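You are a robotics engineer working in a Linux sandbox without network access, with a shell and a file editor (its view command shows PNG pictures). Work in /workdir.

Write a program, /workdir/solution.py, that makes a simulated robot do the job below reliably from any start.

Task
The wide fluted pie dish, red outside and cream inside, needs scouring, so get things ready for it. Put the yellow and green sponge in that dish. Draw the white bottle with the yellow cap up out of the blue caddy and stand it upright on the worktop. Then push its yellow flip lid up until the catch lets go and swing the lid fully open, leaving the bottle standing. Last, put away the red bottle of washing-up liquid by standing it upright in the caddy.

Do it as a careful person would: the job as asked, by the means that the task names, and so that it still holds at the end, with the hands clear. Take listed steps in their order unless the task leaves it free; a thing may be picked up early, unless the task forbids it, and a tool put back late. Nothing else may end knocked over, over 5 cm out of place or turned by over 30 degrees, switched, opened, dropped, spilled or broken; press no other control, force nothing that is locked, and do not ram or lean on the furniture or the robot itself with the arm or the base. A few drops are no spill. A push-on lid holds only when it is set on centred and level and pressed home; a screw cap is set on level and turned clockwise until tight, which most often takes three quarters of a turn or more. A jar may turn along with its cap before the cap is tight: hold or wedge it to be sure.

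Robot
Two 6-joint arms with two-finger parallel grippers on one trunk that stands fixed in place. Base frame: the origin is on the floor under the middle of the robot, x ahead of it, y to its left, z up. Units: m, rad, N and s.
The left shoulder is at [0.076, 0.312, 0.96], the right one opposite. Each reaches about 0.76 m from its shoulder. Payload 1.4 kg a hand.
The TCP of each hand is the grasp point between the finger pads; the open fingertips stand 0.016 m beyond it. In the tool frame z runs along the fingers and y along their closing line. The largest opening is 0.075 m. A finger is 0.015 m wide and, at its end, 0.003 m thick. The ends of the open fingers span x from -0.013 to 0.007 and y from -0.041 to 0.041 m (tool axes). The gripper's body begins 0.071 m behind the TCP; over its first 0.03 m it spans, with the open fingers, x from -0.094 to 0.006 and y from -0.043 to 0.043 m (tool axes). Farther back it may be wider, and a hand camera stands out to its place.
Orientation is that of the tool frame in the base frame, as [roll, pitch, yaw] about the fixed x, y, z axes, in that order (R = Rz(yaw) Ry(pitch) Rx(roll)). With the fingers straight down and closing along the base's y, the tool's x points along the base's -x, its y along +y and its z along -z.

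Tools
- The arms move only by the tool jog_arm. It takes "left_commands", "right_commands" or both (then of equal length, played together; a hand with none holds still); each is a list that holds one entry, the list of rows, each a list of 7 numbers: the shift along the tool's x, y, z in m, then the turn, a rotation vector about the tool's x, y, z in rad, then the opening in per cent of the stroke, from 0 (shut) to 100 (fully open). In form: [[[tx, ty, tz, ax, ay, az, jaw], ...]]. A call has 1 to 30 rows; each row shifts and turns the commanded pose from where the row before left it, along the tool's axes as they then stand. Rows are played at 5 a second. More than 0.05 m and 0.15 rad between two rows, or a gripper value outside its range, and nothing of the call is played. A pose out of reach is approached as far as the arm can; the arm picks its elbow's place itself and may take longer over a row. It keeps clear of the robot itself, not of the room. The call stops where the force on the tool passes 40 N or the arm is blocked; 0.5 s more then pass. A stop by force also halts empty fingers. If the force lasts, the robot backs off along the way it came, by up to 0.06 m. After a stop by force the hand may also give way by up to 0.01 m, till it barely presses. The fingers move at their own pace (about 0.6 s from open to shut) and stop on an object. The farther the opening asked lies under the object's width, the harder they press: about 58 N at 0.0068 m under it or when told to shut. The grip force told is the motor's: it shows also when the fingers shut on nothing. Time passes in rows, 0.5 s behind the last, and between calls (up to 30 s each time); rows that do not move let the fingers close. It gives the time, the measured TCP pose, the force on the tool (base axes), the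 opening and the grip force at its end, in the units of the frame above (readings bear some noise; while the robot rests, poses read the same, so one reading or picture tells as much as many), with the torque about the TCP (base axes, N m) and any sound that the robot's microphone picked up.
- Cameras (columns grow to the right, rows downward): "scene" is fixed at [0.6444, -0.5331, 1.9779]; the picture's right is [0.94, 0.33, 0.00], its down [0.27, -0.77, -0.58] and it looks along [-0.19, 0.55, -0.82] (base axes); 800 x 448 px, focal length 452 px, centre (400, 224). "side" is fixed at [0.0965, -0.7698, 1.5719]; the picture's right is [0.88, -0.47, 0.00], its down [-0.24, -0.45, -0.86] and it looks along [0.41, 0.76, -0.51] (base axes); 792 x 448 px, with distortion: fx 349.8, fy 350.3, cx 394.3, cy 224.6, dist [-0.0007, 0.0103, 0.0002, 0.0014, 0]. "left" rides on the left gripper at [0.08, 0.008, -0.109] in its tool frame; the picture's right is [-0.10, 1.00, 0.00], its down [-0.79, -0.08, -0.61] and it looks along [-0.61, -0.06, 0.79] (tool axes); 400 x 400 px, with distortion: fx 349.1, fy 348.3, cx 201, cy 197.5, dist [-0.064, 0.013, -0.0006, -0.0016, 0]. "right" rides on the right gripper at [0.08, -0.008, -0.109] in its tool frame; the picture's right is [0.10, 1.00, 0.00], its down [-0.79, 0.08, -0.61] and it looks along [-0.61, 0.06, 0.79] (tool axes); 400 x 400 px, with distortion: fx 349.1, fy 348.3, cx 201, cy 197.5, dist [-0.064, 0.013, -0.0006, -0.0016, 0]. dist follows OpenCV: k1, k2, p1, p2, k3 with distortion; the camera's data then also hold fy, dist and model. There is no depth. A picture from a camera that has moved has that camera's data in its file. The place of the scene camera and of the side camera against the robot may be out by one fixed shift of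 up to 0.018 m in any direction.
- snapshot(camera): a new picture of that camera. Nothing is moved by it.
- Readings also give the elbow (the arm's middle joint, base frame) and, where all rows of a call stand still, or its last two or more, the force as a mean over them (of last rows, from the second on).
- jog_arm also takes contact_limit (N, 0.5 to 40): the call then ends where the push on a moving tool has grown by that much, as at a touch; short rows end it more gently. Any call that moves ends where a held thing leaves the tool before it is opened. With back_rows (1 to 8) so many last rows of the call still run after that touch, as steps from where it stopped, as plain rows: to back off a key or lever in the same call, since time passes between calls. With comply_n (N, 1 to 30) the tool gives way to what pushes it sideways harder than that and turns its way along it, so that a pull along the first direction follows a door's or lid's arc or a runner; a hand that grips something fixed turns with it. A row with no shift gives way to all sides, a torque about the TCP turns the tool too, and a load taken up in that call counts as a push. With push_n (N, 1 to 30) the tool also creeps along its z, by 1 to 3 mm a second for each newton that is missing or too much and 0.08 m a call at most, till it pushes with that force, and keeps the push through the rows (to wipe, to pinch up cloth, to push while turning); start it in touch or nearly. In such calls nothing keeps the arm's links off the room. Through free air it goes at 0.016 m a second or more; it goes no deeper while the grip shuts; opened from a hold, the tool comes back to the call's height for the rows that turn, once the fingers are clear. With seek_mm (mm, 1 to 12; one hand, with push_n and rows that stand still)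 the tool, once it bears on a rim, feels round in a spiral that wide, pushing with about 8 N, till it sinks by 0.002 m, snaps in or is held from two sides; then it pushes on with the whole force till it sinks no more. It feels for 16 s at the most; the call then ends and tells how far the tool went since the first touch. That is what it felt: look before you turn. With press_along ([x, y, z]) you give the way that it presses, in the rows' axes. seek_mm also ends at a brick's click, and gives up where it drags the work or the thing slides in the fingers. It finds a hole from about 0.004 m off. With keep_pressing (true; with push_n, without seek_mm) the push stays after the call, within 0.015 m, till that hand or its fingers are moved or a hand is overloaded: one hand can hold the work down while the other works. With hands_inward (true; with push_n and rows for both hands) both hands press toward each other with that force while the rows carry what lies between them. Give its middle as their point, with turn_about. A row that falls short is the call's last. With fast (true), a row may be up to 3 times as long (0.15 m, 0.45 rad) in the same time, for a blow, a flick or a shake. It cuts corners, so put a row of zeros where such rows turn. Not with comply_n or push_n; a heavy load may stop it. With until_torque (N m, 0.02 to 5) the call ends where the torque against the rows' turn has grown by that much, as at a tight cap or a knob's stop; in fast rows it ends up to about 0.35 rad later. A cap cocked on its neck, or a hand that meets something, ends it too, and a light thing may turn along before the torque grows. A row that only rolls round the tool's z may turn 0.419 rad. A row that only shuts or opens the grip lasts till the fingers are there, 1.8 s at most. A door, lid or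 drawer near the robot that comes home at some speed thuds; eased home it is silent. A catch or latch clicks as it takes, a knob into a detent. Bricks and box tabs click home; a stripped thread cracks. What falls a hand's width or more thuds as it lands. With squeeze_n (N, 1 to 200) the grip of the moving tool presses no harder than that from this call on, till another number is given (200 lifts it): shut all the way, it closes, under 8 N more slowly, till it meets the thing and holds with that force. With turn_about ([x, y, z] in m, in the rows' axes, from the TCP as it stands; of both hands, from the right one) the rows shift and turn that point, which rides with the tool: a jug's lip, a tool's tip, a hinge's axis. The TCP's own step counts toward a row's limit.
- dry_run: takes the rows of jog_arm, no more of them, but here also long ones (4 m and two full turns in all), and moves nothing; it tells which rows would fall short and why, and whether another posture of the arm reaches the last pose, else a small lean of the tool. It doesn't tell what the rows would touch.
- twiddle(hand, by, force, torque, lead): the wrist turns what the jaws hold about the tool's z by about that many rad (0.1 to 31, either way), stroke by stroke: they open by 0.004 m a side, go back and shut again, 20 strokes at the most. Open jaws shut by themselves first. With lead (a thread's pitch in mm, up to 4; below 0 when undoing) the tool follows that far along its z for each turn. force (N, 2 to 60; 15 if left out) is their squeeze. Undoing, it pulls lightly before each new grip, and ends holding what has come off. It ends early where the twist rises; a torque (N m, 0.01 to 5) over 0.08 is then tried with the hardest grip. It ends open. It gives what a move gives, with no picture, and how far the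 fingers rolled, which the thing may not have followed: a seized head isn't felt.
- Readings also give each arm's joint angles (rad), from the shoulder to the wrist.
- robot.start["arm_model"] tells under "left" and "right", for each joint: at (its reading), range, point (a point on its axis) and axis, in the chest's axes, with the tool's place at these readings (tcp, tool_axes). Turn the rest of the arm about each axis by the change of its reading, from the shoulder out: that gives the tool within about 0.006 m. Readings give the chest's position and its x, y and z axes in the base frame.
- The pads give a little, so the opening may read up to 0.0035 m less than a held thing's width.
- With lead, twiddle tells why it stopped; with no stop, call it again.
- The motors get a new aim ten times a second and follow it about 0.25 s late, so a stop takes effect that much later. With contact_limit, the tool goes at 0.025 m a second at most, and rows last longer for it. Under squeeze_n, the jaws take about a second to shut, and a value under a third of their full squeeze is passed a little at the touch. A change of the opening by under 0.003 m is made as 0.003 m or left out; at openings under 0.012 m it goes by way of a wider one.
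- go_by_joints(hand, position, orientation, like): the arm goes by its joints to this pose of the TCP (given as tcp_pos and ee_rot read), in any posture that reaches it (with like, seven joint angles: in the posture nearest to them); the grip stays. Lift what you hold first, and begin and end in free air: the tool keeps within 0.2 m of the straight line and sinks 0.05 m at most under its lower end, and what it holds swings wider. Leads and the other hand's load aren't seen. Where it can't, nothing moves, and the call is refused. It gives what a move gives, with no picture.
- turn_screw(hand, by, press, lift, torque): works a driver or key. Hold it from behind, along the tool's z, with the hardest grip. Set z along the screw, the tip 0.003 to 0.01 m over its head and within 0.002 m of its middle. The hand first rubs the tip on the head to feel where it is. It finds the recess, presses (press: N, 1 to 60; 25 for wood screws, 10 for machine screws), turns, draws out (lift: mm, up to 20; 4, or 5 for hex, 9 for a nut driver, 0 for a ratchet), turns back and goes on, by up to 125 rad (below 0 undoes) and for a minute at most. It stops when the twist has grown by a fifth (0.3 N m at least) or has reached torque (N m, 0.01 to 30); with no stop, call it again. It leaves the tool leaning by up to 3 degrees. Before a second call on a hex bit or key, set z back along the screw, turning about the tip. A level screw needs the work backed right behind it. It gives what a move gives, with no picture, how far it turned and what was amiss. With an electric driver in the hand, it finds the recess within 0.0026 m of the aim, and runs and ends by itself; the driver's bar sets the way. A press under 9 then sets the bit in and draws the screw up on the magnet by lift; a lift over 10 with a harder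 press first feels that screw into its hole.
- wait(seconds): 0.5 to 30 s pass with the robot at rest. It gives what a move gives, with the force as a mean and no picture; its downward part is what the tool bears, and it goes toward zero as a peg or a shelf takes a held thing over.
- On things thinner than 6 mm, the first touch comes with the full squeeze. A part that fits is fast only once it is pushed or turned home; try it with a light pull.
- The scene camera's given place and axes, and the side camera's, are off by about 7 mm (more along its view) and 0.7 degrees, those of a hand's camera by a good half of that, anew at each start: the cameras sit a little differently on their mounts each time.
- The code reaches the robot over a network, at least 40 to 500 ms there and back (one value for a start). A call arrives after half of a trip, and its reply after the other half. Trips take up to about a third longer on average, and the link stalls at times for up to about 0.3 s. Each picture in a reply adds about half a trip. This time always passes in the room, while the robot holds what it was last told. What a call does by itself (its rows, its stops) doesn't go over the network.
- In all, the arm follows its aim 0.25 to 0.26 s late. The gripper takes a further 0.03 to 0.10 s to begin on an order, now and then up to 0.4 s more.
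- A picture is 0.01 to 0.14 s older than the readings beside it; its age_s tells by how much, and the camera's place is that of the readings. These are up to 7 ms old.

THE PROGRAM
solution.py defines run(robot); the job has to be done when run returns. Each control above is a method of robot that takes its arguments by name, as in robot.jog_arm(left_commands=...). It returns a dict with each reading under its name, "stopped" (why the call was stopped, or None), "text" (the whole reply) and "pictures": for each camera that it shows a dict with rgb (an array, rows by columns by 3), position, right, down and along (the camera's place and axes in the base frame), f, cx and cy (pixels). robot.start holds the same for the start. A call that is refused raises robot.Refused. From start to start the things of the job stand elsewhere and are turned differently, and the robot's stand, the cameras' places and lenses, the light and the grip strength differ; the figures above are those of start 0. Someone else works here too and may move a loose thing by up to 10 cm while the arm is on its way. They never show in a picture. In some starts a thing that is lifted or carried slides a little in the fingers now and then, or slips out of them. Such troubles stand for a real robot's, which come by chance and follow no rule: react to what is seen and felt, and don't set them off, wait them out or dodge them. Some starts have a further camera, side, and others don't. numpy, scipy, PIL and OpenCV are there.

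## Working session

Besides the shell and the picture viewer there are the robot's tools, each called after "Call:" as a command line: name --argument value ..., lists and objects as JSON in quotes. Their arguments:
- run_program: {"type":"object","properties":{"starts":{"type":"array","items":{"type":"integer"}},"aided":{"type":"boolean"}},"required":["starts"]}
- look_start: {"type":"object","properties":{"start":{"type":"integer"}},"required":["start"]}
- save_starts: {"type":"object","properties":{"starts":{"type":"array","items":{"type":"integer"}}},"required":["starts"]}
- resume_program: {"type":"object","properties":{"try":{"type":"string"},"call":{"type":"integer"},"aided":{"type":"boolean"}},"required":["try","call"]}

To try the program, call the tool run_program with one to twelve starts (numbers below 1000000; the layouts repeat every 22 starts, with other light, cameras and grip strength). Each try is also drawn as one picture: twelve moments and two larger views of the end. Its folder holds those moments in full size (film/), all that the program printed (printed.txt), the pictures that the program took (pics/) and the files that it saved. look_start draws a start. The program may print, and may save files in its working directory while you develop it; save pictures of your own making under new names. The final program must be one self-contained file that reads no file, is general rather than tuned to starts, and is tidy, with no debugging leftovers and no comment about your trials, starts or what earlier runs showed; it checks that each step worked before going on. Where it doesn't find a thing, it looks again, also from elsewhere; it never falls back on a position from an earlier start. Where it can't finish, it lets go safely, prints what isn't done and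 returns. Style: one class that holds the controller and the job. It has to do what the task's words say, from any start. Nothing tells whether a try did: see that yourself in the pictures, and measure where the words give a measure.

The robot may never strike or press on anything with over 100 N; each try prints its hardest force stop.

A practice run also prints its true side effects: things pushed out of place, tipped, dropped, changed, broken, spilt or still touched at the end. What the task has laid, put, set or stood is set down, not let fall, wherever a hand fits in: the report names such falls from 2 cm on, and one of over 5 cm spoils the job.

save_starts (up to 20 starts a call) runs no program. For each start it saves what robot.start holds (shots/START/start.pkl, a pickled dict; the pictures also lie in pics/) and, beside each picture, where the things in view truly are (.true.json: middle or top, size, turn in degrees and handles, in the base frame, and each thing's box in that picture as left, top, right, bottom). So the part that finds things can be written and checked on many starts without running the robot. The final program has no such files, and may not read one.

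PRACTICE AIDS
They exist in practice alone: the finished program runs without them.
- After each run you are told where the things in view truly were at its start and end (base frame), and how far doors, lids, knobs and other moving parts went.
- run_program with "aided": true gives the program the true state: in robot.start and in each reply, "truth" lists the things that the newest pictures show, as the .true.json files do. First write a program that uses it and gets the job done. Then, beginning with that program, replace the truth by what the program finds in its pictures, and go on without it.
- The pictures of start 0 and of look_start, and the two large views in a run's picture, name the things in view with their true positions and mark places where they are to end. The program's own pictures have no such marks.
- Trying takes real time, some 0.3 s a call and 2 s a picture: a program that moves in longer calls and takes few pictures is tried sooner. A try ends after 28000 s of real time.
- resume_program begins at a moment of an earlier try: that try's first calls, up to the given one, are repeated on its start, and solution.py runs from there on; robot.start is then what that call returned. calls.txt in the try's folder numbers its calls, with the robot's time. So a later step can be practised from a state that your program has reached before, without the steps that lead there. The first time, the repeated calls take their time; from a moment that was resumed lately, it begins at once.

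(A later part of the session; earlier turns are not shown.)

```bash
cd /workdir && cat dev.py tools/devsol.sh tools/ed.py tools/replay.py tools/sights.py tools/pics.py tools/s2.py tools/mock3.py tools/build.py; ls runs; nproc
```

```text
import sys,os,pickle,time,copy,glob,traceback
sys.path[:0]=['/workdir','/workdir/tools']
import job
from job import *
from dims import states
np.set_printoptions(precision=4,suppress=True,linewidth=220)
KEY=dict(white='white bottle',red='red bottle')
LIMIT=3
def mm(v): return '('+','.join(f'{x*1e3:.0f}' for x in v)+')'
def st(s): return f'({s[0]:.3f},{s[1]:.3f},{s[2]:.3f},{np.degrees(s[3]):.0f})'
class Spy:
    def __init__(s,r): s.r=r; s.start=r.start; s.Refused=r.Refused; s.n=0; s.truth={}; s.T={}; s.log=[]; s.note(r.start)
    def note(s,rep):
        t=rep.get('truth')
        if t:
            for x in (t['things'] if isinstance(t,dict) else t): s.truth[x['name']]=x
            s.T={KEY.get(k,k):v for k,v in states(list(s.truth.values())).items()}
        if rep.get('stopped'): print('  !!stopped',s.n,rep['stopped'])
        for k in rep:
            if any(w in k for w in('reach','sound','hear','short','clear')): print('  !!',s.n,k,rep[k])
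        s.log.append((s.n,{k:v for k,v in rep.items() if k!='pictures'}))
        return rep
    def __getattr__(s,n):
        def f(**k):
            rep=getattr(s.r,n)(**k); s.n+=1; return s.note(rep)
        return f
class Dev(Job):
    def __init__(s,robot,resume=None):
        super().__init__(Spy(robot)); s.saved={}; s.resumed=bool(resume)
        if resume:
            run,k=resume; old=pickle.load(open(glob.glob(f'/workdir/runs/{run:03d}_*')[0]+'/states.pkl','rb'))[k]
            rd=old.pop('reading')|s.reading; arms=old.pop('arms')
            for h in arms: s.arms[h].__dict__.update(arms[h].__dict__)
            s.__dict__.update(old); s.reading=rd; s.robot.n=k; s.resumed=True
            if s.usual_offset is None and old.get('registered'): s.usual_offset=s.arms['right'].offset*[1,1,0]
    def keep(s):
        d={k:v for k,v in s.__dict__.items() if k not in('robot','saved')}; d['reading']=d['reading']|{'pictures':{}}
        s.saved[s.robot.n]=copy.deepcopy(d)
    def where(s):
        return '>'.join(f.name for f in traceback.extract_stack() if f.filename.endswith('job.py') and f.name not in('run','<lambda>','play','bring'))
    def recover(s):
        s.troubles=getattr(s,'troubles',0)+1
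        if s.troubles>LIMIT: raise SystemExit('too many troubles')
        super().recover()
    def get_ready(s):
        if not s.resumed: super().get_ready()
    def calibrate(s,h,p):
        r=super().calibrate(h,p); print('  calib',h,r,mm(s.arms[h].mount)); return r
    def play(s,h,*a,**k):
        try: super().play(h,*a,**k)
        finally:
            A=s.arms[h]; P=s.pose(h); G=s.target(h); z=P[:3,2]
            print(f"[{s.robot.n}] {s.reading['time']:.1f} {h[0].upper()} {s.where()} p={mm(P[:3,3])} hp={np.degrees(np.arctan2(z[1],z[0])):.0f},{np.degrees(np.arcsin(-z[2])):.0f} e={mm((P-G)[:3,3])} {np.degrees(np.linalg.norm(turn_between(P,G))):.1f}d aim={mm((A.aim-P)[:3,3])} w={A.model[12]:.1f} gap={s.gap(h)*1e3:.1f}")
            s.keep()
    def jaws(s,h,*a):
        super().jaws(h,*a); print(f"[{s.robot.n}] {s.reading['time']:.1f} {h[0].upper()} jaws {a} gap={s.gap(h)*1e3:.1f} force={s.reading[h+'_grasp_force']} e={mm(s.miss(h))}"); s.keep()
    def survey(s,*a):
        r=super().survey(*a); T=s.robot.T
        print(f'[{s.robot.n}] survey',sorted(r) if a else '','unsure',sorted(s.unsure),*[f"{n[0]}{st(v)}"+(mm((v-T[n])[:2]) if n in T else '') for n,v in s.things.items()])
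        if T: print('      TRUE',*[f"{n[0]}{st(v)}" for n,v in T.items()],'tilts',[(n[:5],x.get('tilt')) for n,x in s.robot.truth.items() if x.get('tilt')],'lid',s.robot.truth.get('cream cleaner flip lid',{}).get('now'))
        s.keep(); return r
    def sight(s,h,n,*reach):
        old=job.locate; got=[]
        def loc(*a): r=old(*a); got.append(r); return r
        job.locate=loc
        try: return super().sight(h,n,*reach)
        finally:
            job.locate=old; T=s.robot.T
            if got: print(f'[{s.robot.n}] sight',h[0].upper(),n,st(got[0][0]),f'lean {np.degrees(got[0][0][4:]).round(1)} sup {got[0][1]:.2f} offset',mm(s.arms[h].offset),('vs true '+mm((got[0][0]-T[n])[:3])+f' {np.degrees(wrap(got[0][0][3]-T[n][3],np.pi)):.0f}') if n in T else '')
    def see_lid(s):
        super().see_lid(); print(f'[{s.robot.n}] lid {np.degrees(s.lid):.0f} true',s.robot.truth.get('cream cleaner flip lid',{}).get('now')); s.keep()
    def plan(s,*legs):
        p=super().plan(*legs)
        if any(a.holds for a in s.arms.values()): print('  replan',legs,p.choice.round(3),f'margin {p.margin*1e3:.0f} cost {p.cost:.2f}')
        return p
    def choose(s,rate,b):
        p=super().choose(rate,b)
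        if len(b)==3: print('  lid choice',p.choice.round(3),f'margin {p.margin*1e3:.0f}')
        return p
    def best_plan(s,*a):
        p=super().best_plan(*a); print('  plan',p.legs,p.choice.round(3),f'margin {p.margin*1e3:.0f} cost {p.cost:.2f}'); return p
def go(robot,resume=None,cls=Dev):
    j=cls(robot,resume)
    try: j.run()
    except SystemExit as e: print(e)
    finally: pickle.dump(j.saved,open('states.pkl','wb')); pickle.dump(j.robot.log,open('log.pkl','wb'))
#!/bin/bash
# usage: devsol.sh [RUN CALL]
cd /workdir; python3 tools/build.py
R=None; [ -n "$1" ] && R="($1,$2)"
printf "import sys\nsys.path.insert(0,'/workdir')\nimport dev\ndef run(robot): dev.go(robot,$R)\n" > solution.py
def sub(f,a,b):
    f='/workdir/src/'+f if '/' not in f else f
    s=open(f).read(); assert s.count(a)==1,(f,a,s.count(a)); open(f,'w').write(s.replace(a,b))
"""iterate over the snapshots of a dev run: yields (call, camera, Job with the state just before, truth states, lid)"""
from dims import *
import copy,job,re,os
KEY=dict(white='white bottle',red='red bottle')
def mm(v): return '('+','.join(f'{x*1e3:.0f}' for x in v)+')'
class R:
    class Refused(Exception): pass
def shots(run):
    d=glob.glob(f'/workdir/runs/{run:03d}_*')[0]; S=pickle.load(open(d+'/states.pkl','rb')); L=pickle.load(open(d+'/log.pkl','rb'))
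    files=sorted(f for f in glob.glob(d+'/pics/*.png') if not os.path.basename(f).startswith('000'))
    calls=[int(l.split()[0]) for l in open(d+'/calls.txt') if 'snapshot' in l]
    first=min(S); calls=[c for c in calls if c>first]; files=files[-len(calls):]
    truth={}; reps=dict(L); done=-1
    for c,f in zip(calls,files):
        for n,rep in L:
            if n<=c and rep.get('truth'):
                t=rep['truth']
                for x in (t['things'] if isinstance(t,dict) else t): truth[x['name']]=x
        T={KEY.get(k,k):v for k,v in states(list(truth.values())).items()}
        k=max(n for n in S if n<c); old=copy.deepcopy(S[k]); r=R(); r.start=old['reading']; j=Job(r)
        arms=old.pop('arms')
        for h in arms: j.arms[h].__dict__.update(arms[h].__dict__)
        j.__dict__.update(old)
        p=json.load(open(f[:-4]+'.json')); p['rgb']=cv2.imread(f)[:,:,::-1].copy(); j.picture=lambda c,p=p:p
        yield c,f[:-4].split('_')[-1],j,T,truth.get('cream cleaner flip lid',{}).get('now')
"""sights.py RUN [lo hi]: redo all hand sightings of a dev run and draw them"""
from replay import *
run=int(sys.argv[1]); lo,hi=(int(sys.argv[2]),int(sys.argv[3])) if len(sys.argv)>3 else (0,9999)
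txt=open(glob.glob(f'/workdir/runs/{run:03d}_*')[0]+'/printed.txt').read(); ims=[]
what={int(a):b for a,b in re.findall(r'\[(\d+)\] sight \w (white bottle|red bottle|sponge|caddy|dish)',txt)}
for c,cam,j,T,lid in shots(run):
    if c not in what or not lo<=c<=hi: continue
    n=what[c]; v=j.hand_view(cam); th=THINGS[n]; g=j.known(cam,n); t=T.get(n,g); shape=white_bottle(j.lid) if n[0]=='w' else th.shape
    t0=time.time(); s,sup=locate(v,shape,th.height,g,th.yaws if n=='sponge' else np.array([0]),0.04)
    print(c,cam,n,mm((s-t)[:3]),np.degrees(np.r_[wrap(s[3]-t[3],np.pi),s[4:]]).round(1),'roll %.1f'%np.degrees(np.r_[s[4:],0]@j.pose(cam)[:3,2]),f'{sup:.2f} {time.time()-t0:.2f}s')
    im=draw(v,[([(a,b-th.height*UP) for a,b in shape],s+np.r_[0,0,th.height,0,0,0])],1); cv2.putText(im,str(c),(5,390),0,0.7,(255,0,255),2); ims.append(im)
mont(ims,4,'/workdir/view/p.png')
import sys,glob,cv2,numpy as np
sys.path.insert(0,'tools')
from mont import mont
run=sys.argv[1]; pat=sys.argv[2].split(','); cols=int(sys.argv[3]); sc=float(sys.argv[4]) if len(sys.argv)>4 else 1
lo,hi=(map(int,sys.argv[5].split('-')) if len(sys.argv)>5 else (1,9999))
fs=sorted(f for p in pat for f in glob.glob(f'runs/{run}*/pics/*_{p}.png'))
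ims=[]
for f in fs:
    n=int(f.split('/')[-1].split('_')[0])
    if not lo<=n<=hi: continue
    im=cv2.resize(cv2.imread(f)[:,:,::-1],None,fx=sc,fy=sc,interpolation=cv2.INTER_CUBIC if sc>1 else cv2.INTER_AREA).copy()
    cv2.putText(im,f.split('/')[-1][:-4],(5,18),0,0.55,(255,0,255),2); ims.append(im)
mont(ims,cols,'view/p.png'); print(len(ims))
from dims import *
class R:
    class Refused(Exception): pass
KEY=dict(white='white bottle',red='red bottle')
for i in range(int(sys.argv[1]),int(sys.argv[2])):
    st,T=load(i); r=R(); r.start=st; j=Job(r); j.picture=lambda c:st['pictures'][c]
    t=time.time(); ok={h:j.calibrate(h,st['pictures'][h]) for h in BASE}; t1=time.time()
    j.survey(); t2=time.time()
    o=[]
    for k in T:
        n=KEY.get(k,k)
        if n in j.things:
            e=j.things[n]-T[k]; o.append(f"{k}({e[0]*1e3:3.0f},{e[1]*1e3:3.0f},{np.degrees(wrap(e[3],np.pi)) if k!='dish' else 0:3.0f})")
        else: o.append(k+' MISSING')
    print(i,[ (ok[h],np.round(j.arms[h].mount[:3]*1e3,1).tolist()) for h in BASE],*o,f'{t1-t:.1f} {t2-t1:.1f}',flush=True)
from dims import *
import job
KEY=dict(white='white bottle',red='red bottle')
class R:
    class Refused(Exception): pass
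class M(Job):
    def __init__(s,i,T=None,verbose=False):
        st,T0=load(i); r=R(); r.start=st; super().__init__(r); s.W={KEY.get(k,k):v.copy() for k,v in (T or T0).items()}; s.rows=0; s.calls=0; s.pics=0; s.tl=0.; s.verbose=verbose; s.worst=[]; s.out=[]
    def calibrate(s,h,p): return True
    def jog(s,h,rows,**o): s.rows+=len(rows); s.calls+=1
    def play(s,h,goals,force=None):
        goals=np.atleast_2d(goals); a=s.arms[h]
        if slack(goals).min()<-0.02: raise RuntimeError('out of reach')
        s.rows+=len(goals)+1; s.calls+=1; a.goal=goals[-1]; P=forward(h,a.goal)[0]; a.aim=P
        if force is not None and force[2]<-6.9: P=shifted(P,0.05*UP); s.tl=31*DEG
        s.reading[h+'_tcp_pos']=P[:3,3]; s.reading[h+'_ee_rot']=Rotation.from_matrix(P[:3,:3]).as_euler('xyz')
        if a.holds: s.W[a.holds]=state_of(P@np.linalg.inv(a.grip))
    def jaws(s,h,o,squeeze=200): s.reading[h+'_finger_gap']=o; s.calls+=1; s.rows+=3
    def shut_on(s,h,n,w): s.unsure.add(n); s.reading[h+'_finger_gap']=w
    def survey(s,least=0):
        s.pics+=1; held={a.holds for a in s.arms.values()}
        for n in s.W:
            s.things[n]=s.W[n].copy()
            if n not in held: s.unsure.discard(n)
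        return set()
    def sight(s,*a): s.pics+=1; return 0
    def see_lid(s): s.pics+=1; s.lid=s.tl
    def swing_lid(s,t): super().swing_lid(t); s.tl=150*DEG
    def swing(s,h,*p,**k):
        a=s.arms[h]; c=np.array([a.goal,*p]); q=np.linspace(c[:-1],c[1:],30)
        if s.things:
            b=s.blocks(h,s.things,a.holds); m=s.margin(h,q,s.gap(h),b,a.model[12]).min()
            if a.holds: m=min(m,s.load_margin(h,a.holds,forward(h,q)[0]@np.linalg.inv(a.grip),b).min())
            s.out.append(f"{m*1e3:.0f}")
        super().swing(h,*p,**k)
    def best_plan(s,*a):
        p=super().best_plan(*a); s.out.append('|'+'+'.join(f'{n[0]}{h[0].upper()}{t[0]}' for n,h,t in p.legs)+f'({p.margin*1e3:.0f})'); return p
    def choose(s,rate,b):
        p=super().choose(rate,b)
        if len(b)==3: s.out.append(f'[h{p.choice[0]*1e3:.0f} p{p.choice[1]/DEG:.0f} s{p.choice[2]/DEG:.0f} m{p.margin*1e3:.0f} at {s.things["white bottle"][0]:.2f} yaw {s.things["white bottle"][3]/DEG:.0f}]')
        return p
    def open_lid(s): s.out.append('|lid'); super().open_lid()
def go(i,T=None):
    m=M(i,T); t=time.time()
    job.print=lambda *a:m.out.append('\n     !!'+' '.join(map(str,a))) if a[0] not in('Next:','The job is done.') else 0
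    m.run(); print(i,f'{time.time()-t:.0f}s rows {m.rows} calls {m.calls} pics {m.pics}',*m.out,flush=True)
if __name__=='__main__':
    for i in range(int(sys.argv[1]),int(sys.argv[2])): go(i)
import glob,sys
src=''.join(open(f).read() for f in sorted(glob.glob('/workdir/src/*.py')))
open('/workdir/job.py','w').write(src)
if len(sys.argv)>1: open('/workdir/solution.py','w').write(src)
003_start0
004_start0
005_start0
006_start5
007_start5
008_start5
009_start5
010_start7
011_start7
012_start7
013_start7
014_start7
015_start0
016_start0
017_start0
018_start1
018_start2
2
```

```bash
cd /workdir && cat runs/018_start2/printed.txt | cut -c1-210
```

```text
  calib left True (-0,-3,2,-1,1,2)
  calib right True (3,-1,-6,0,-1,2)
[1] 2.7 L get_ready>line p=(269,301,1003) hp=-1,79 e=(-1,1,3) 1.0d aim=(1,-0,3) w=0.0 gap=75.0
[2] 5.7 L get_ready>swing p=(279,299,1180) hp=0,30 e=(-1,-1,0) 0.3d aim=(0,1,5) w=0.0 gap=75.0
[3] 8.2 R get_ready>line p=(270,-379,1002) hp=-1,80 e=(-0,-1,2) 0.3d aim=(0,0,4) w=0.0 gap=75.0
[4] 11.2 R get_ready>swing p=(280,-300,1182) hp=0,29 e=(0,0,2) 0.7d aim=(-2,-0,4) w=0.0 gap=75.0
[5] survey  unsure [] w(0.543,0.044,0.923,-90)(2,-54) r(0.418,-0.312,0.923,-21)(0,-64) c(0.604,0.151,0.923,-88)(4,-37) d(0.688,-0.249,0.923,-90)(15,-59) s(0.427,-0.140,0.923,-99)(-3,-52)
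      TRUE d(0.673,-0.190,0.923,-123) c(0.600,0.188,0.923,-90) w(0.541,0.098,0.927,-90) r(0.418,-0.248,0.923,-22) s(0.430,-0.088,0.923,-104) tilts [] lid -0.0
[6] 18.2 R register>travel>swing p=(324,-310,1196) hp=-3,45 e=(5,-1,-1) 0.6d aim=(-3,-2,-0) w=0.0 gap=75.0
[7] sight R red bottle (0.417,-0.249,0.919,-21) lean [0.8 1. ] sup 0.80 offset (-2,63,-4) vs true (-1,-1,-4) 1
[8] 22.0 R register>park>travel>swing p=(278,-299,1180) hp=1,30 e=(-2,1,-0) 0.6d aim=(-1,2,-2) w=0.0 gap=75.0
[9] survey  unsure [] w(0.543,0.050,0.927,-90)(2,-48) r(0.418,-0.312,0.923,-17)(0,-64) c(0.603,0.151,0.923,-88)(3,-37) d(0.688,-0.249,0.923,-90)(15,-59) s(0.428,-0.141,0.923,-102)(-2,-53)
      TRUE d(0.673,-0.190,0.923,-123) c(0.600,0.188,0.923,-90) w(0.541,0.098,0.927,-90) r(0.418,-0.248,0.923,-22) s(0.430,-0.088,0.923,-104) tilts [] lid -0.0
Next: put the sponge in the dish
  plan (('red bottle', 'right', 'worktop'), ('sponge', 'right', 'dish')) [ 0.204  0.026  0.     0.     0.556 -0.106  0.     0.     0.98   1.343  0.916 -0.003  0.019  0.    -0.01   0.139  0.016  0.091] margin 24
[10] 36.4 R pick_up>close_in>travel>swing p=(324,-270,1119) hp=11,2 e=(-1,-2,2) 0.5d aim=(1,1,-2) w=0.0 gap=75.0
[11] sight R red bottle (0.424,-0.248,0.911,-20) lean [0.2 2.5] sup 0.85 offset (6,64,-12) vs true (6,0,-12) 2
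[12] 39.6 R pick_up>close_in>line p=(380,-255,1107) hp=12,2 e=(-2,1,-1) 0.3d aim=(2,2,5) w=0.0 gap=75.0
[13] sight R red bottle (0.425,-0.247,0.916,-19) lean [0.6 1.1] sup 0.83 offset (7,65,-7) vs true (7,1,-7) 3
[14] 42.7 R pick_up>close_in>line p=(426,-245,1112) hp=12,1 e=(-1,2,-0) 0.3d aim=(2,1,4) w=0.0 gap=75.0
[15] 44.4 R jaws (0, 200) gap=29.7 force=56.1 e=(-1,1,-1)
[16] 46.6 R pick_up>line p=(426,-246,1133) hp=12,3 e=(-0,0,-4) 1.1d aim=(-1,-1,57) w=0.0 gap=29.7
[17] 48.2 R pick_up>line p=(427,-246,1158) hp=11,1 e=(0,0,1) 0.9d aim=(-1,-1,56) w=5.3 gap=29.7
[18] survey [] unsure ['red bottle'] w(0.543,0.050,0.927,-90)(2,-48) r(0.422,-0.311,0.969,-19)(2,-63) c(0.603,0.151,0.923,-88)(3,-37) d(0.688,-0.249,0.923,-90)(15,-59) s(0.428,-0.141,0.923,-102)(-2,-53)
      TRUE d(0.673,-0.190,0.923,-123) c(0.600,0.188,0.923,-90) w(0.541,0.098,0.927,-90) r(0.420,-0.248,0.967,-22) s(0.430,-0.088,0.923,-104) tilts [('washi', 1)] lid -0.0
  replan (('red bottle', 'right', 'worktop'), ('sponge', 'right', 'dish')) [-1.174 -0.076  0.     0.     0.502 -0.359  0.     0.    -0.032  0.217  0.954 -0.004  0.015 -0.001 -0.012  0.22   0.012 -0.054] margin 
[19] 52.6 R set_down>travel>swing p=(507,-291,1156) hp=-2,1 e=(-3,3,-1) 0.3d aim=(2,-6,65) w=5.3 gap=29.7
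[20] survey [] unsure ['red bottle'] w(0.543,0.050,0.927,-90)(2,-48) r(0.499,-0.355,0.967,-19)(1,-65) c(0.603,0.151,0.923,-88)(3,-37) d(0.688,-0.249,0.923,-90)(15,-59) s(0.428,-0.141,0.923,-102)(-2,-53)
      TRUE d(0.673,-0.190,0.923,-123) c(0.600,0.188,0.923,-90) w(0.541,0.098,0.927,-90) r(0.498,-0.290,0.966,-35) s(0.430,-0.088,0.923,-104) tilts [] lid -0.0
[21] 54.6 R set_down>settle p=(508,-294,1156) hp=-2,2 e=(-2,0,-1) 0.3d aim=(2,-3,61) w=5.3 gap=29.7
[22] 56.2 R set_down>line p=(512,-295,1143) hp=-2,1 e=(2,-1,1) 0.3d aim=(0,-2,52) w=5.3 gap=29.7
[23] 57.8 R set_down>line p=(511,-293,1120) hp=-1,1 e=(1,2,1) 0.4d aim=(2,1,53) w=5.3 gap=29.7
[24] 59.7 R set_down>line p=(513,-297,1112) hp=-2,-1 e=(3,-2,15) 2.5d aim=(2,-1,15) w=5.3 gap=29.7
[25] 61.5 R set_down>line p=(513,-293,1111) hp=-2,1 e=(3,1,-1) 0.2d aim=(-1,2,8) w=5.3 gap=29.7
[26] 63.5 R jaws (0.075,) gap=74.5 force=0.1 e=(3,1,0)
[27] 66.0 R set_down>let_go>line p=(422,-290,1116) hp=-1,1 e=(2,1,2) 1.0d aim=(-3,1,-5) w=0.0 gap=74.5
[28] 69.4 R set_down>let_go>park>travel>swing p=(280,-301,1182) hp=-1,29 e=(1,-1,2) 0.7d aim=(-4,-1,3) w=0.0 gap=74.5
[29] survey  unsure [] w(0.543,0.050,0.927,-90)(2,-48) r(0.507,-0.360,0.923,-29)(3,-65) c(0.603,0.151,0.923,-88)(3,-37) d(0.687,-0.250,0.923,-90)(14,-60) s(0.428,-0.141,0.923,-102)(-2,-53)
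      TRUE d(0.673,-0.190,0.923,-123) c(0.600,0.188,0.923,-90) w(0.541,0.098,0.927,-90) r(0.504,-0.295,0.923,-35) s(0.430,-0.088,0.923,-104) tilts [] lid -0.0
Next: put the sponge in the dish
  plan (('sponge', 'right', 'dish'),) [ 0.192  0.945 -0.008  0.017 -0.001 -0.011  0.206  0.016 -0.065] margin 24 cost 0.88
[30] 75.4 R pick_up>close_in>travel>swing p=(413,-144,1015) hp=78,54 e=(-6,3,2) 0.9d aim=(4,2,-2) w=0.0 gap=74.5
[31] sight R sponge (0.430,-0.080,0.919,-104) lean [0.5 1.9] sup 0.98 offset (1,61,-4) vs true (-0,8,-4) 1
[32] 78.4 R pick_up>close_in>line p=(423,-122,975) hp=78,54 e=(2,0,-1) 0.3d aim=(-2,0,-7) w=0.0 gap=74.5
[33] sight R sponge (0.431,-0.081,0.919,-104) lean [0.7 1.6] sup 0.81 offset (2,59,-4) vs true (1,7,-4) 0
[34] 80.8 R pick_up>close_in>line p=(427,-99,939) hp=79,54 e=(0,-2,-1) 0.6d aim=(-2,2,-7) w=0.0 gap=74.5
[35] 84.5 R jaws (0, 10) gap=45.3 force=7.2 e=(-1,-0,-1)
[36] 86.9 R pick_up>line p=(426,-98,962) hp=79,54 e=(-0,-0,-3) 0.6d aim=(2,1,8) w=0.0 gap=45.1
[37] 88.5 R pick_up>line p=(428,-97,986) hp=77,54 e=(1,0,1) 0.3d aim=(-0,1,6) w=0.0 gap=45.1
[38] survey [] unsure ['sponge'] w(0.543,0.050,0.927,-90)(2,-48) r(0.507,-0.360,0.923,-29)(3,-65) c(0.603,0.151,0.923,-88)(3,-37) d(0.687,-0.250,0.923,-90)(14,-60) s(0.430,-0.141,0.969,-104)(-0,-56)
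      TRUE d(0.673,-0.190,0.923,-123) c(0.600,0.188,0.923,-90) w(0.541,0.098,0.927,-90) r(0.504,-0.295,0.923,-35) s(0.430,-0.085,0.968,-105) tilts [] lid -0.0
  replan (('sponge', 'right', 'dish'),) [ 1.664  1.677 -0.007  0.    -0.002 -0.01   0.198  0.013 -0.081] margin 24 cost 0.73
[39] 94.8 R set_down>travel>swing p=(649,-191,1020) hp=-3,43 e=(3,-5,-3) 0.5d aim=(-0,-3,-1) w=0.0 gap=45.1
[40] survey [] unsure ['sponge'] w(0.543,0.050,0.927,-90)(2,-48) r(0.507,-0.360,0.923,-29)(3,-65) c(0.603,0.151,0.923,-88)(3,-37) d(0.687,-0.250,0.923,-90)(14,-60) s(0.667,-0.252,1.007,-104)(11,-64)
      TRUE d(0.673,-0.190,0.923,-123) c(0.600,0.188,0.923,-90) w(0.541,0.098,0.927,-90) r(0.504,-0.295,0.923,-35) s(0.656,-0.188,1.008,176) tilts [] lid -0.0
[41] 96.9 R set_down>settle p=(647,-186,1017) hp=-3,43 e=(1,-0,-5) 0.5d aim=(-2,2,9) w=0.0 gap=45.1
[42] 98.0 R set_down>settle p=(646,-183,1019) hp=-2,43 e=(-0,3,-4) 0.6d aim=(-2,2,13) w=0.0 gap=45.1
[43] 99.6 R set_down>line p=(650,-188,997) hp=-3,43 e=(-1,-2,-3) 0.6d aim=(0,-4,10) w=0.0 gap=45.1
[44] 101.4 R set_down>line p=(656,-186,970) hp=-2,42 e=(-1,0,6) 0.4d aim=(1,-3,-8) w=0.0 gap=45.1
[45] 103.5 R set_down>line p=(660,-188,949) hp=-3,42 e=(1,-1,12) 1.1d aim=(-1,-5,-13) w=0.0 gap=45.3
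[46] 105.1 R set_down>line p=(658,-188,954) hp=-2,42 e=(-1,-1,5) 0.5d aim=(1,-2,-4) w=0.0 gap=45.1
[47] 107.1 R jaws (0.075,) gap=75.0 force=0.0 e=(-1,-1,6)
[48] 109.7 R set_down>let_go>line p=(594,-182,1012) hp=-2,42 e=(1,1,2) 0.5d aim=(-4,-1,4) w=0.0 gap=75.0
[49] 114.2 R set_down>let_go>park>travel>swing p=(277,-298,1181) hp=0,29 e=(-3,2,1) 0.7d aim=(-1,-3,-2) w=0.0 gap=75.0
[50] survey  unsure [] w(0.543,0.050,0.927,-90)(2,-48) r(0.507,-0.360,0.923,-28)(3,-65) c(0.603,0.151,0.923,-88)(3,-37) d(0.689,-0.248,0.923,-90)(16,-58) s(0.675,-0.225,0.940,175)(5,-39)
      TRUE d(0.673,-0.190,0.923,-123) c(0.600,0.188,0.923,-90) w(0.541,0.098,0.927,-90) r(0.504,-0.295,0.923,-35) s(0.670,-0.186,0.930,174) tilts [] lid -0.0
Next: stand the white bottle on the worktop
  plan (('white bottle', 'left', 'worktop'),) [-0.408  0.231  0.     0.     0.44  -0.169  0.     0.    -0.006] margin 27 cost 0.36
[51] 120.7 L pick_up>close_in>travel>swing p=(457,150,1143) hp=-23,13 e=(1,1,-1) 0.2d aim=(1,-1,-6) w=0.0 gap=75.0
[52] sight L white bottle (0.544,0.100,0.925,-91) lean [0.4 0.1] sup 0.94 offset (1,50,-2) vs true (3,2,-2) -1
[53] 123.6 L pick_up>close_in>line p=(505,117,1132) hp=-23,14 e=(1,0,1) 0.4d aim=(2,-1,1) w=0.0 gap=75.0
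[54] sight L white bottle (0.544,0.098,0.925,-90) lean [0.4 0.7] sup 0.96 offset (2,48,-2) vs true (3,-0,-2) -0
[55] 126.6 L pick_up>close_in>line p=(543,99,1121) hp=-23,13 e=(-1,1,-1) 0.2d aim=(3,-2,2) w=0.0 gap=75.0
[56] 128.2 L jaws (0, 200) gap=39.1 force=56.9 e=(-1,1,-0)
[57] 130.4 L pick_up>line p=(542,99,1143) hp=-23,14 e=(-3,1,-3) 0.8d aim=(6,-2,74) w=0.0 gap=39.1
[58] 133.3 L pick_up>line p=(545,99,1273) hp=-23,12 e=(0,1,2) 1.0d aim=(-5,1,70) w=6.4 gap=39.1
[59] survey [] unsure ['white bottle'] w(0.546,0.049,1.079,-90)(1,-47) r(0.507,-0.360,0.923,-28)(3,-65) c(0.603,0.151,0.923,-88)(3,-37) d(0.689,-0.248,0.923,-90)(16,-58) s(0.675,-0.225,0.931,175)(5,-39)
      TRUE d(0.673,-0.190,0.923,-123) c(0.600,0.188,0.923,-90) w(0.545,0.096,1.077,-90) r(0.504,-0.295,0.923,-35) s(0.670,-0.186,0.930,174) tilts [('cream', 1)] lid 0.1
  replan (('white bottle', 'left', 'worktop'),) [ 2.094 -0.087  0.     0.     0.44  -0.167  0.     0.    -0.016] margin 33 cost 0.26
[60] 140.3 L set_down>travel>swing p=(442,-116,1160) hp=-1,14 e=(0,2,-2) 1.2d aim=(1,2,51) w=6.1 gap=39.1
[61] survey [] unsure ['white bottle'] w(0.437,-0.162,0.966,-90)(-5,-43) r(0.507,-0.360,0.923,-28)(3,-65) c(0.603,0.151,0.923,-88)(3,-37) d(0.689,-0.248,0.923,-90)(16,-58) s(0.675,-0.225,0.931,175)(5,-39)
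      TRUE d(0.673,-0.190,0.923,-123) c(0.600,0.188,0.923,-90) w(0.442,-0.119,0.957,-68) r(0.504,-0.295,0.923,-35) s(0.670,-0.186,0.930,174) tilts [('cream', 2)] lid 0.2
[62] 142.8 L set_down>line p=(444,-121,1137) hp=-1,14 e=(2,-3,-10) 1.2d aim=(-1,7,62) w=6.1 gap=39.1
[63] 144.4 L set_down>line p=(444,-122,1125) hp=-1,13 e=(2,-3,-0) 0.5d aim=(-1,7,53) w=6.1 gap=39.1
[64] 146.3 L set_down>line p=(442,-118,1123) hp=-1,11 e=(0,1,21) 2.5d aim=(1,-1,12) w=6.1 gap=39.1
[65] 148.3 L set_down>line p=(444,-119,1122) hp=-1,13 e=(2,-1,-0) 0.7d aim=(0,-2,4) w=6.1 gap=39.1
[66] 150.3 L jaws (0.075,) gap=75.0 force=0.1 e=(2,-1,-1)
[67] 152.8 L set_down>let_go>line p=(356,-120,1145) hp=-1,13 e=(1,-4,2) 0.9d aim=(-2,2,7) w=0.0 gap=75.0
[68] 157.2 L set_down>let_go>park>travel>swing p=(282,302,1185) hp=0,29 e=(2,2,5) 1.2d aim=(-2,-1,-5) w=0.0 gap=75.0
[69] survey  unsure [] w(0.441,-0.186,0.923,-68)(-1,-62) r(0.507,-0.361,0.923,-29)(3,-66) c(0.603,0.151,0.923,-88)(3,-37) d(0.689,-0.248,0.923,-90)(16,-58) s(0.677,-0.237,0.931,175)(7,-51)
      TRUE d(0.673,-0.190,0.923,-123) c(0.600,0.188,0.923,-90) w(0.442,-0.124,0.923,-67) r(0.504,-0.295,0.923,-35) s(0.670,-0.186,0.930,174) tilts [] lid -0.0
Next: open the flip lid
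  lid choice [0.13  0.053 0.242] margin 34
[70] 162.8 L open_lid>close_in>travel>swing p=(394,-13,1057) hp=-67,3 e=(2,2,-2) 0.8d aim=(-3,-3,-6) w=0.0 gap=75.0
[71] sight L white bottle (0.447,-0.124,0.920,-68) lean [-1.  -0.5] sup 0.65 offset (6,62,-3) vs true (5,-0,-3) -1
[72] 165.2 L open_lid>close_in>line p=(416,-48,1057) hp=-68,2 e=(-0,-1,2) 0.6d aim=(2,-3,0) w=0.0 gap=75.0
[73] sight L white bottle (0.446,-0.125,0.921,-68) lean [-0.4 -0.1] sup 0.57 offset (6,61,-2) vs true (4,-1,-2) -1
[74] 168.6 L open_lid>close_in>line p=(444,-119,1054) hp=-68,2 e=(0,-1,2) 0.7d aim=(1,-2,-3) w=0.0 gap=75.0
[75] 170.2 L jaws (0, 200) gap=45.1 force=56.1 e=(-1,-2,1)
[76] 171.9 R jaws (0,) gap=0.0 force=41.1 e=(-4,2,-3)
[77] 175.9 R open_lid>travel>swing p=(353,-171,1130) hp=36,0 e=(2,-4,0) 0.5d aim=(-1,-0,-2) w=0.0 gap=0.0
[78] sight R white bottle (0.445,-0.124,0.916,-68) lean [0.2 0.7] sup 0.88 offset (4,62,-7) vs true (3,0,-7) -1
[79] 178.3 R open_lid>line p=(383,-150,1124) hp=36,0 e=(-2,1,-2) 0.7d aim=(2,-0,5) w=0.0 gap=0.0
[80] lid 0 true -0.0
[81] 180.5 R open_lid>pop_lid>line p=(400,-144,1114) hp=36,0 e=(-0,-0,-1) 0.3d aim=(2,0,4) w=0.0 gap=0.0
[82] sight R white bottle (0.446,-0.123,0.917,-69) lean [0.1 1.4] sup 0.93 offset (5,63,-6) vs true (4,1,-6) -2
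[83] 183.6 R open_lid>pop_lid>line p=(416,-138,1116) hp=34,0 e=(1,-0,-0) 0.3d aim=(2,1,4) w=0.0 gap=0.0
[84] 185.1 R open_lid>pop_lid p=(416,-136,1123) hp=34,-0 e=(0,1,2) 0.3d aim=(-3,0,21) w=0.0 gap=0.0
[85] 186.7 R open_lid>pop_lid p=(416,-138,1124) hp=34,-0 e=(1,-1,3) 0.5d aim=(-3,-3,31) w=0.0 gap=0.0
[86] 188.2 R open_lid>pop_lid p=(416,-138,1124) hp=34,-1 e=(1,-1,3) 0.6d aim=(-5,-3,43) w=0.0 gap=0.0
[87] 189.8 R open_lid>pop_lid p=(413,-139,1166) hp=34,-9 e=(-3,-2,45) 9.5d aim=(-4,-3,15) w=0.0 gap=0.0
[88] 191.4 R open_lid>pop_lid>line p=(386,-162,1168) hp=35,-9 e=(2,-2,1) 0.2d aim=(-3,-1,-2) w=0.0 gap=0.0
[89] 193.1 R open_lid>line p=(388,-149,1128) hp=34,0 e=(3,-0,1) 0.2d aim=(-2,0,-5) w=0.0 gap=0.0
[90] lid 30 true 31.4
[91] sight R white bottle (0.447,-0.123,0.917,-66) lean [-0.4  1.8] sup 0.79 offset (6,63,-6) vs true (4,1,-6) 1
[92] 197.1 R open_lid>swing_lid>line p=(410,-143,1136) hp=38,10 e=(-1,-2,1) 0.4d aim=(2,-1,1) w=0.0 gap=0.0
[93] 201.7 R open_lid>swing_lid p=(477,-112,1147) hp=38,23 e=(-0,-1,12) 2.1d aim=(1,1,-16) w=0.0 gap=0.0
[94] 203.8 R open_lid>swing_lid>line p=(447,-127,1178) hp=38,25 e=(3,-1,-1) 0.3d aim=(-5,-2,7) w=0.0 gap=0.0
[95] 206.2 R open_lid>swing_lid>line p=(396,-148,1159) hp=38,-0 e=(-1,0,2) 0.5d aim=(-3,-2,1) w=0.0 gap=0.0
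[96] 207.8 R open_lid>line p=(388,-151,1127) hp=38,-0 e=(0,1,1) 0.3d aim=(-4,-3,1) w=0.0 gap=0.0
[97] lid 150 true 150.0
[98] 210.0 R open_lid>line p=(356,-166,1138) hp=38,-0 e=(-0,1,1) 0.2d aim=(-4,-3,-4) w=0.0 gap=0.0
[99] 213.9 R open_lid>park>travel>swing p=(278,-301,1180) hp=0,30 e=(-1,-1,0) 0.3d aim=(-3,0,3) w=0.0 gap=0.0
[100] 215.9 R jaws (0.075,) gap=75.0 force=0.1 e=(-2,-1,1)
[101] 217.5 L jaws (0.075,) gap=75.0 force=0.1 e=(0,-2,1)
[102] 219.8 L open_lid>let_go>line p=(406,-36,1054) hp=-68,3 e=(-3,-2,-2) 0.5d aim=(-1,1,2) w=0.0 gap=75.0
[103] 224.4 L open_lid>let_go>park>travel>swing p=(279,300,1181) hp=-0,29 e=(-1,0,1) 0.9d aim=(-1,0,4) w=0.0 gap=75.0
[104] survey  unsure [] w(0.444,-0.172,0.923,-66)(1,-47) r(0.507,-0.361,0.923,-28)(3,-66) c(0.603,0.151,0.923,-88)(3,-37) d(0.688,-0.248,0.923,-90)(15,-58) s(0.677,-0.237,0.931,175)(7,-51)
      TRUE d(0.673,-0.190,0.923,-123) c(0.600,0.188,0.923,-90) w(0.443,-0.125,0.923,-67) r(0.504,-0.295,0.923,-35) s(0.670,-0.186,0.930,174) tilts [] lid 150.0
Next: stand the red bottle in the caddy
  plan (('red bottle', 'right', 'caddy'),) [ 0.24   0.17   0.     0.     0.117 -0.063  0.174  0.     0.283] margin 20 cost 0.79
[105] 229.1 R pick_up>close_in>travel>swing p=(422,-322,1126) hp=14,10 e=(-1,-2,-3) 0.5d aim=(0,0,-3) w=0.0 gap=75.0
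[106] sight R red bottle (0.513,-0.293,0.918,-30) lean [0.1 2. ] sup 0.98 offset (6,69,-5) vs true (9,2,-5) 5
[107] 232.2 R pick_up>close_in>line p=(470,-301,1122) hp=14,10 e=(-0,2,1) 0.2d aim=(2,-0,4) w=0.0 gap=75.0
[108] sight R red bottle (0.508,-0.294,0.916,-32) lean [0.6 1.4] sup 0.79 offset (1,68,-7) vs true (4,1,-7) 3
[109] 235.3 R pick_up>close_in>line p=(508,-292,1111) hp=14,10 e=(-1,1,-0) 0.1d aim=(3,-0,4) w=0.0 gap=75.0
[110] 237.1 R jaws (0, 200) gap=29.9 force=56.1 e=(-1,1,1)
[111] 239.2 R pick_up>line p=(507,-294,1131) hp=14,11 e=(-2,-0,-6) 1.0d aim=(3,-1,62) w=0.0 gap=29.9
[112] 240.8 R pick_up>line p=(509,-292,1159) hp=14,9 e=(0,1,3) 1.0d aim=(3,1,54) w=5.1 gap=29.9
[113] survey [] unsure ['red bottle'] w(0.444,-0.172,0.923,-66)(1,-47) r(0.511,-0.361,0.971,-32)(6,-67) c(0.603,0.151,0.923,-88)(3,-37) d(0.688,-0.248,0.923,-90)(15,-58) s(0.677,-0.237,0.931,175)(7,-51)
      TRUE d(0.673,-0.190,0.923,-123) c(0.600,0.188,0.923,-90) w(0.443,-0.125,0.923,-67) r(0.505,-0.294,0.968,-35) s(0.670,-0.186,0.930,174) tilts [('washi', 1)] lid 150.0
  replan (('red bottle', 'right', 'caddy'),) [-2.074  0.242  0.     0.     0.117 -0.063  0.168  0.     0.348] margin 20 cost 0.77
[114] 247.7 R set_down>travel>swing p=(511,92,1275) hp=20,-1 e=(-4,3,4) 1.2d aim=(-6,-13,63) w=4.9 gap=29.9
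[115] survey [] unsure ['red bottle'] w(0.444,-0.172,0.923,-66)(1,-47) r(0.541,0.040,1.089,-32)(27,-63) c(0.603,0.151,0.923,-88)(3,-37) d(0.688,-0.248,0.923,-90)(15,-58) s(0.677,-0.237,0.931,175)(7,-51)
      TRUE d(0.673,-0.190,0.923,-123) c(0.600,0.188,0.923,-90) w(0.443,-0.125,0.923,-67) r(0.514,0.103,1.076,-29) s(0.670,-0.186,0.930,174) tilts [('washi', 10)] lid 150.0
[116] 249.7 R set_down>settle p=(515,89,1274) hp=20,-0 e=(-0,0,3) 0.5d aim=(-6,-12,58) w=4.9 gap=29.9
[117] 252.1 R set_down>line p=(527,94,1210) hp=20,4 e=(1,2,-9) 0.9d aim=(-6,-12,72) w=4.9 gap=29.9
[118] 255.1 R set_down>line p=(541,96,1143) hp=20,8 e=(-0,-2,1) 0.3d aim=(3,-1,52) w=4.9 gap=29.9
[119] 257.8 R set_down>line p=(546,99,1120) hp=20,7 e=(-0,-1,20) 2.6d aim=(5,0,10) w=4.9 gap=29.9
[120] 259.8 R set_down>line p=(547,100,1120) hp=20,10 e=(1,-0,-0) 0.4d aim=(2,-2,1) w=4.9 gap=29.9
[121] 262.0 R jaws (0.075,) gap=75.0 force=0.1 e=(0,0,-0)
[122] 264.3 R set_down>let_go>line p=(466,68,1132) hp=20,10 e=(3,-1,-4) 0.5d aim=(-4,-1,6) w=0.0 gap=75.0
[123] 268.9 R set_down>let_go>park>travel>swing p=(280,-300,1181) hp=-0,29 e=(-0,-1,1) 1.0d aim=(-3,-1,-3) w=0.0 gap=75.0
[124] survey  unsure [] w(0.444,-0.172,0.923,-66)(1,-47) r(0.539,0.057,0.927,27)(1,-47) c(0.604,0.151,0.923,-88)(4,-37) d(0.688,-0.248,0.923,-90)(15,-58) s(0.677,-0.237,0.931,174)(7,-51)
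      TRUE d(0.673,-0.190,0.923,-123) c(0.600,0.188,0.923,-90) w(0.443,-0.125,0.923,-67) r(0.538,0.104,0.927,-28) s(0.670,-0.186,0.930,174) tilts [] lid 150.0
The job is done.
```

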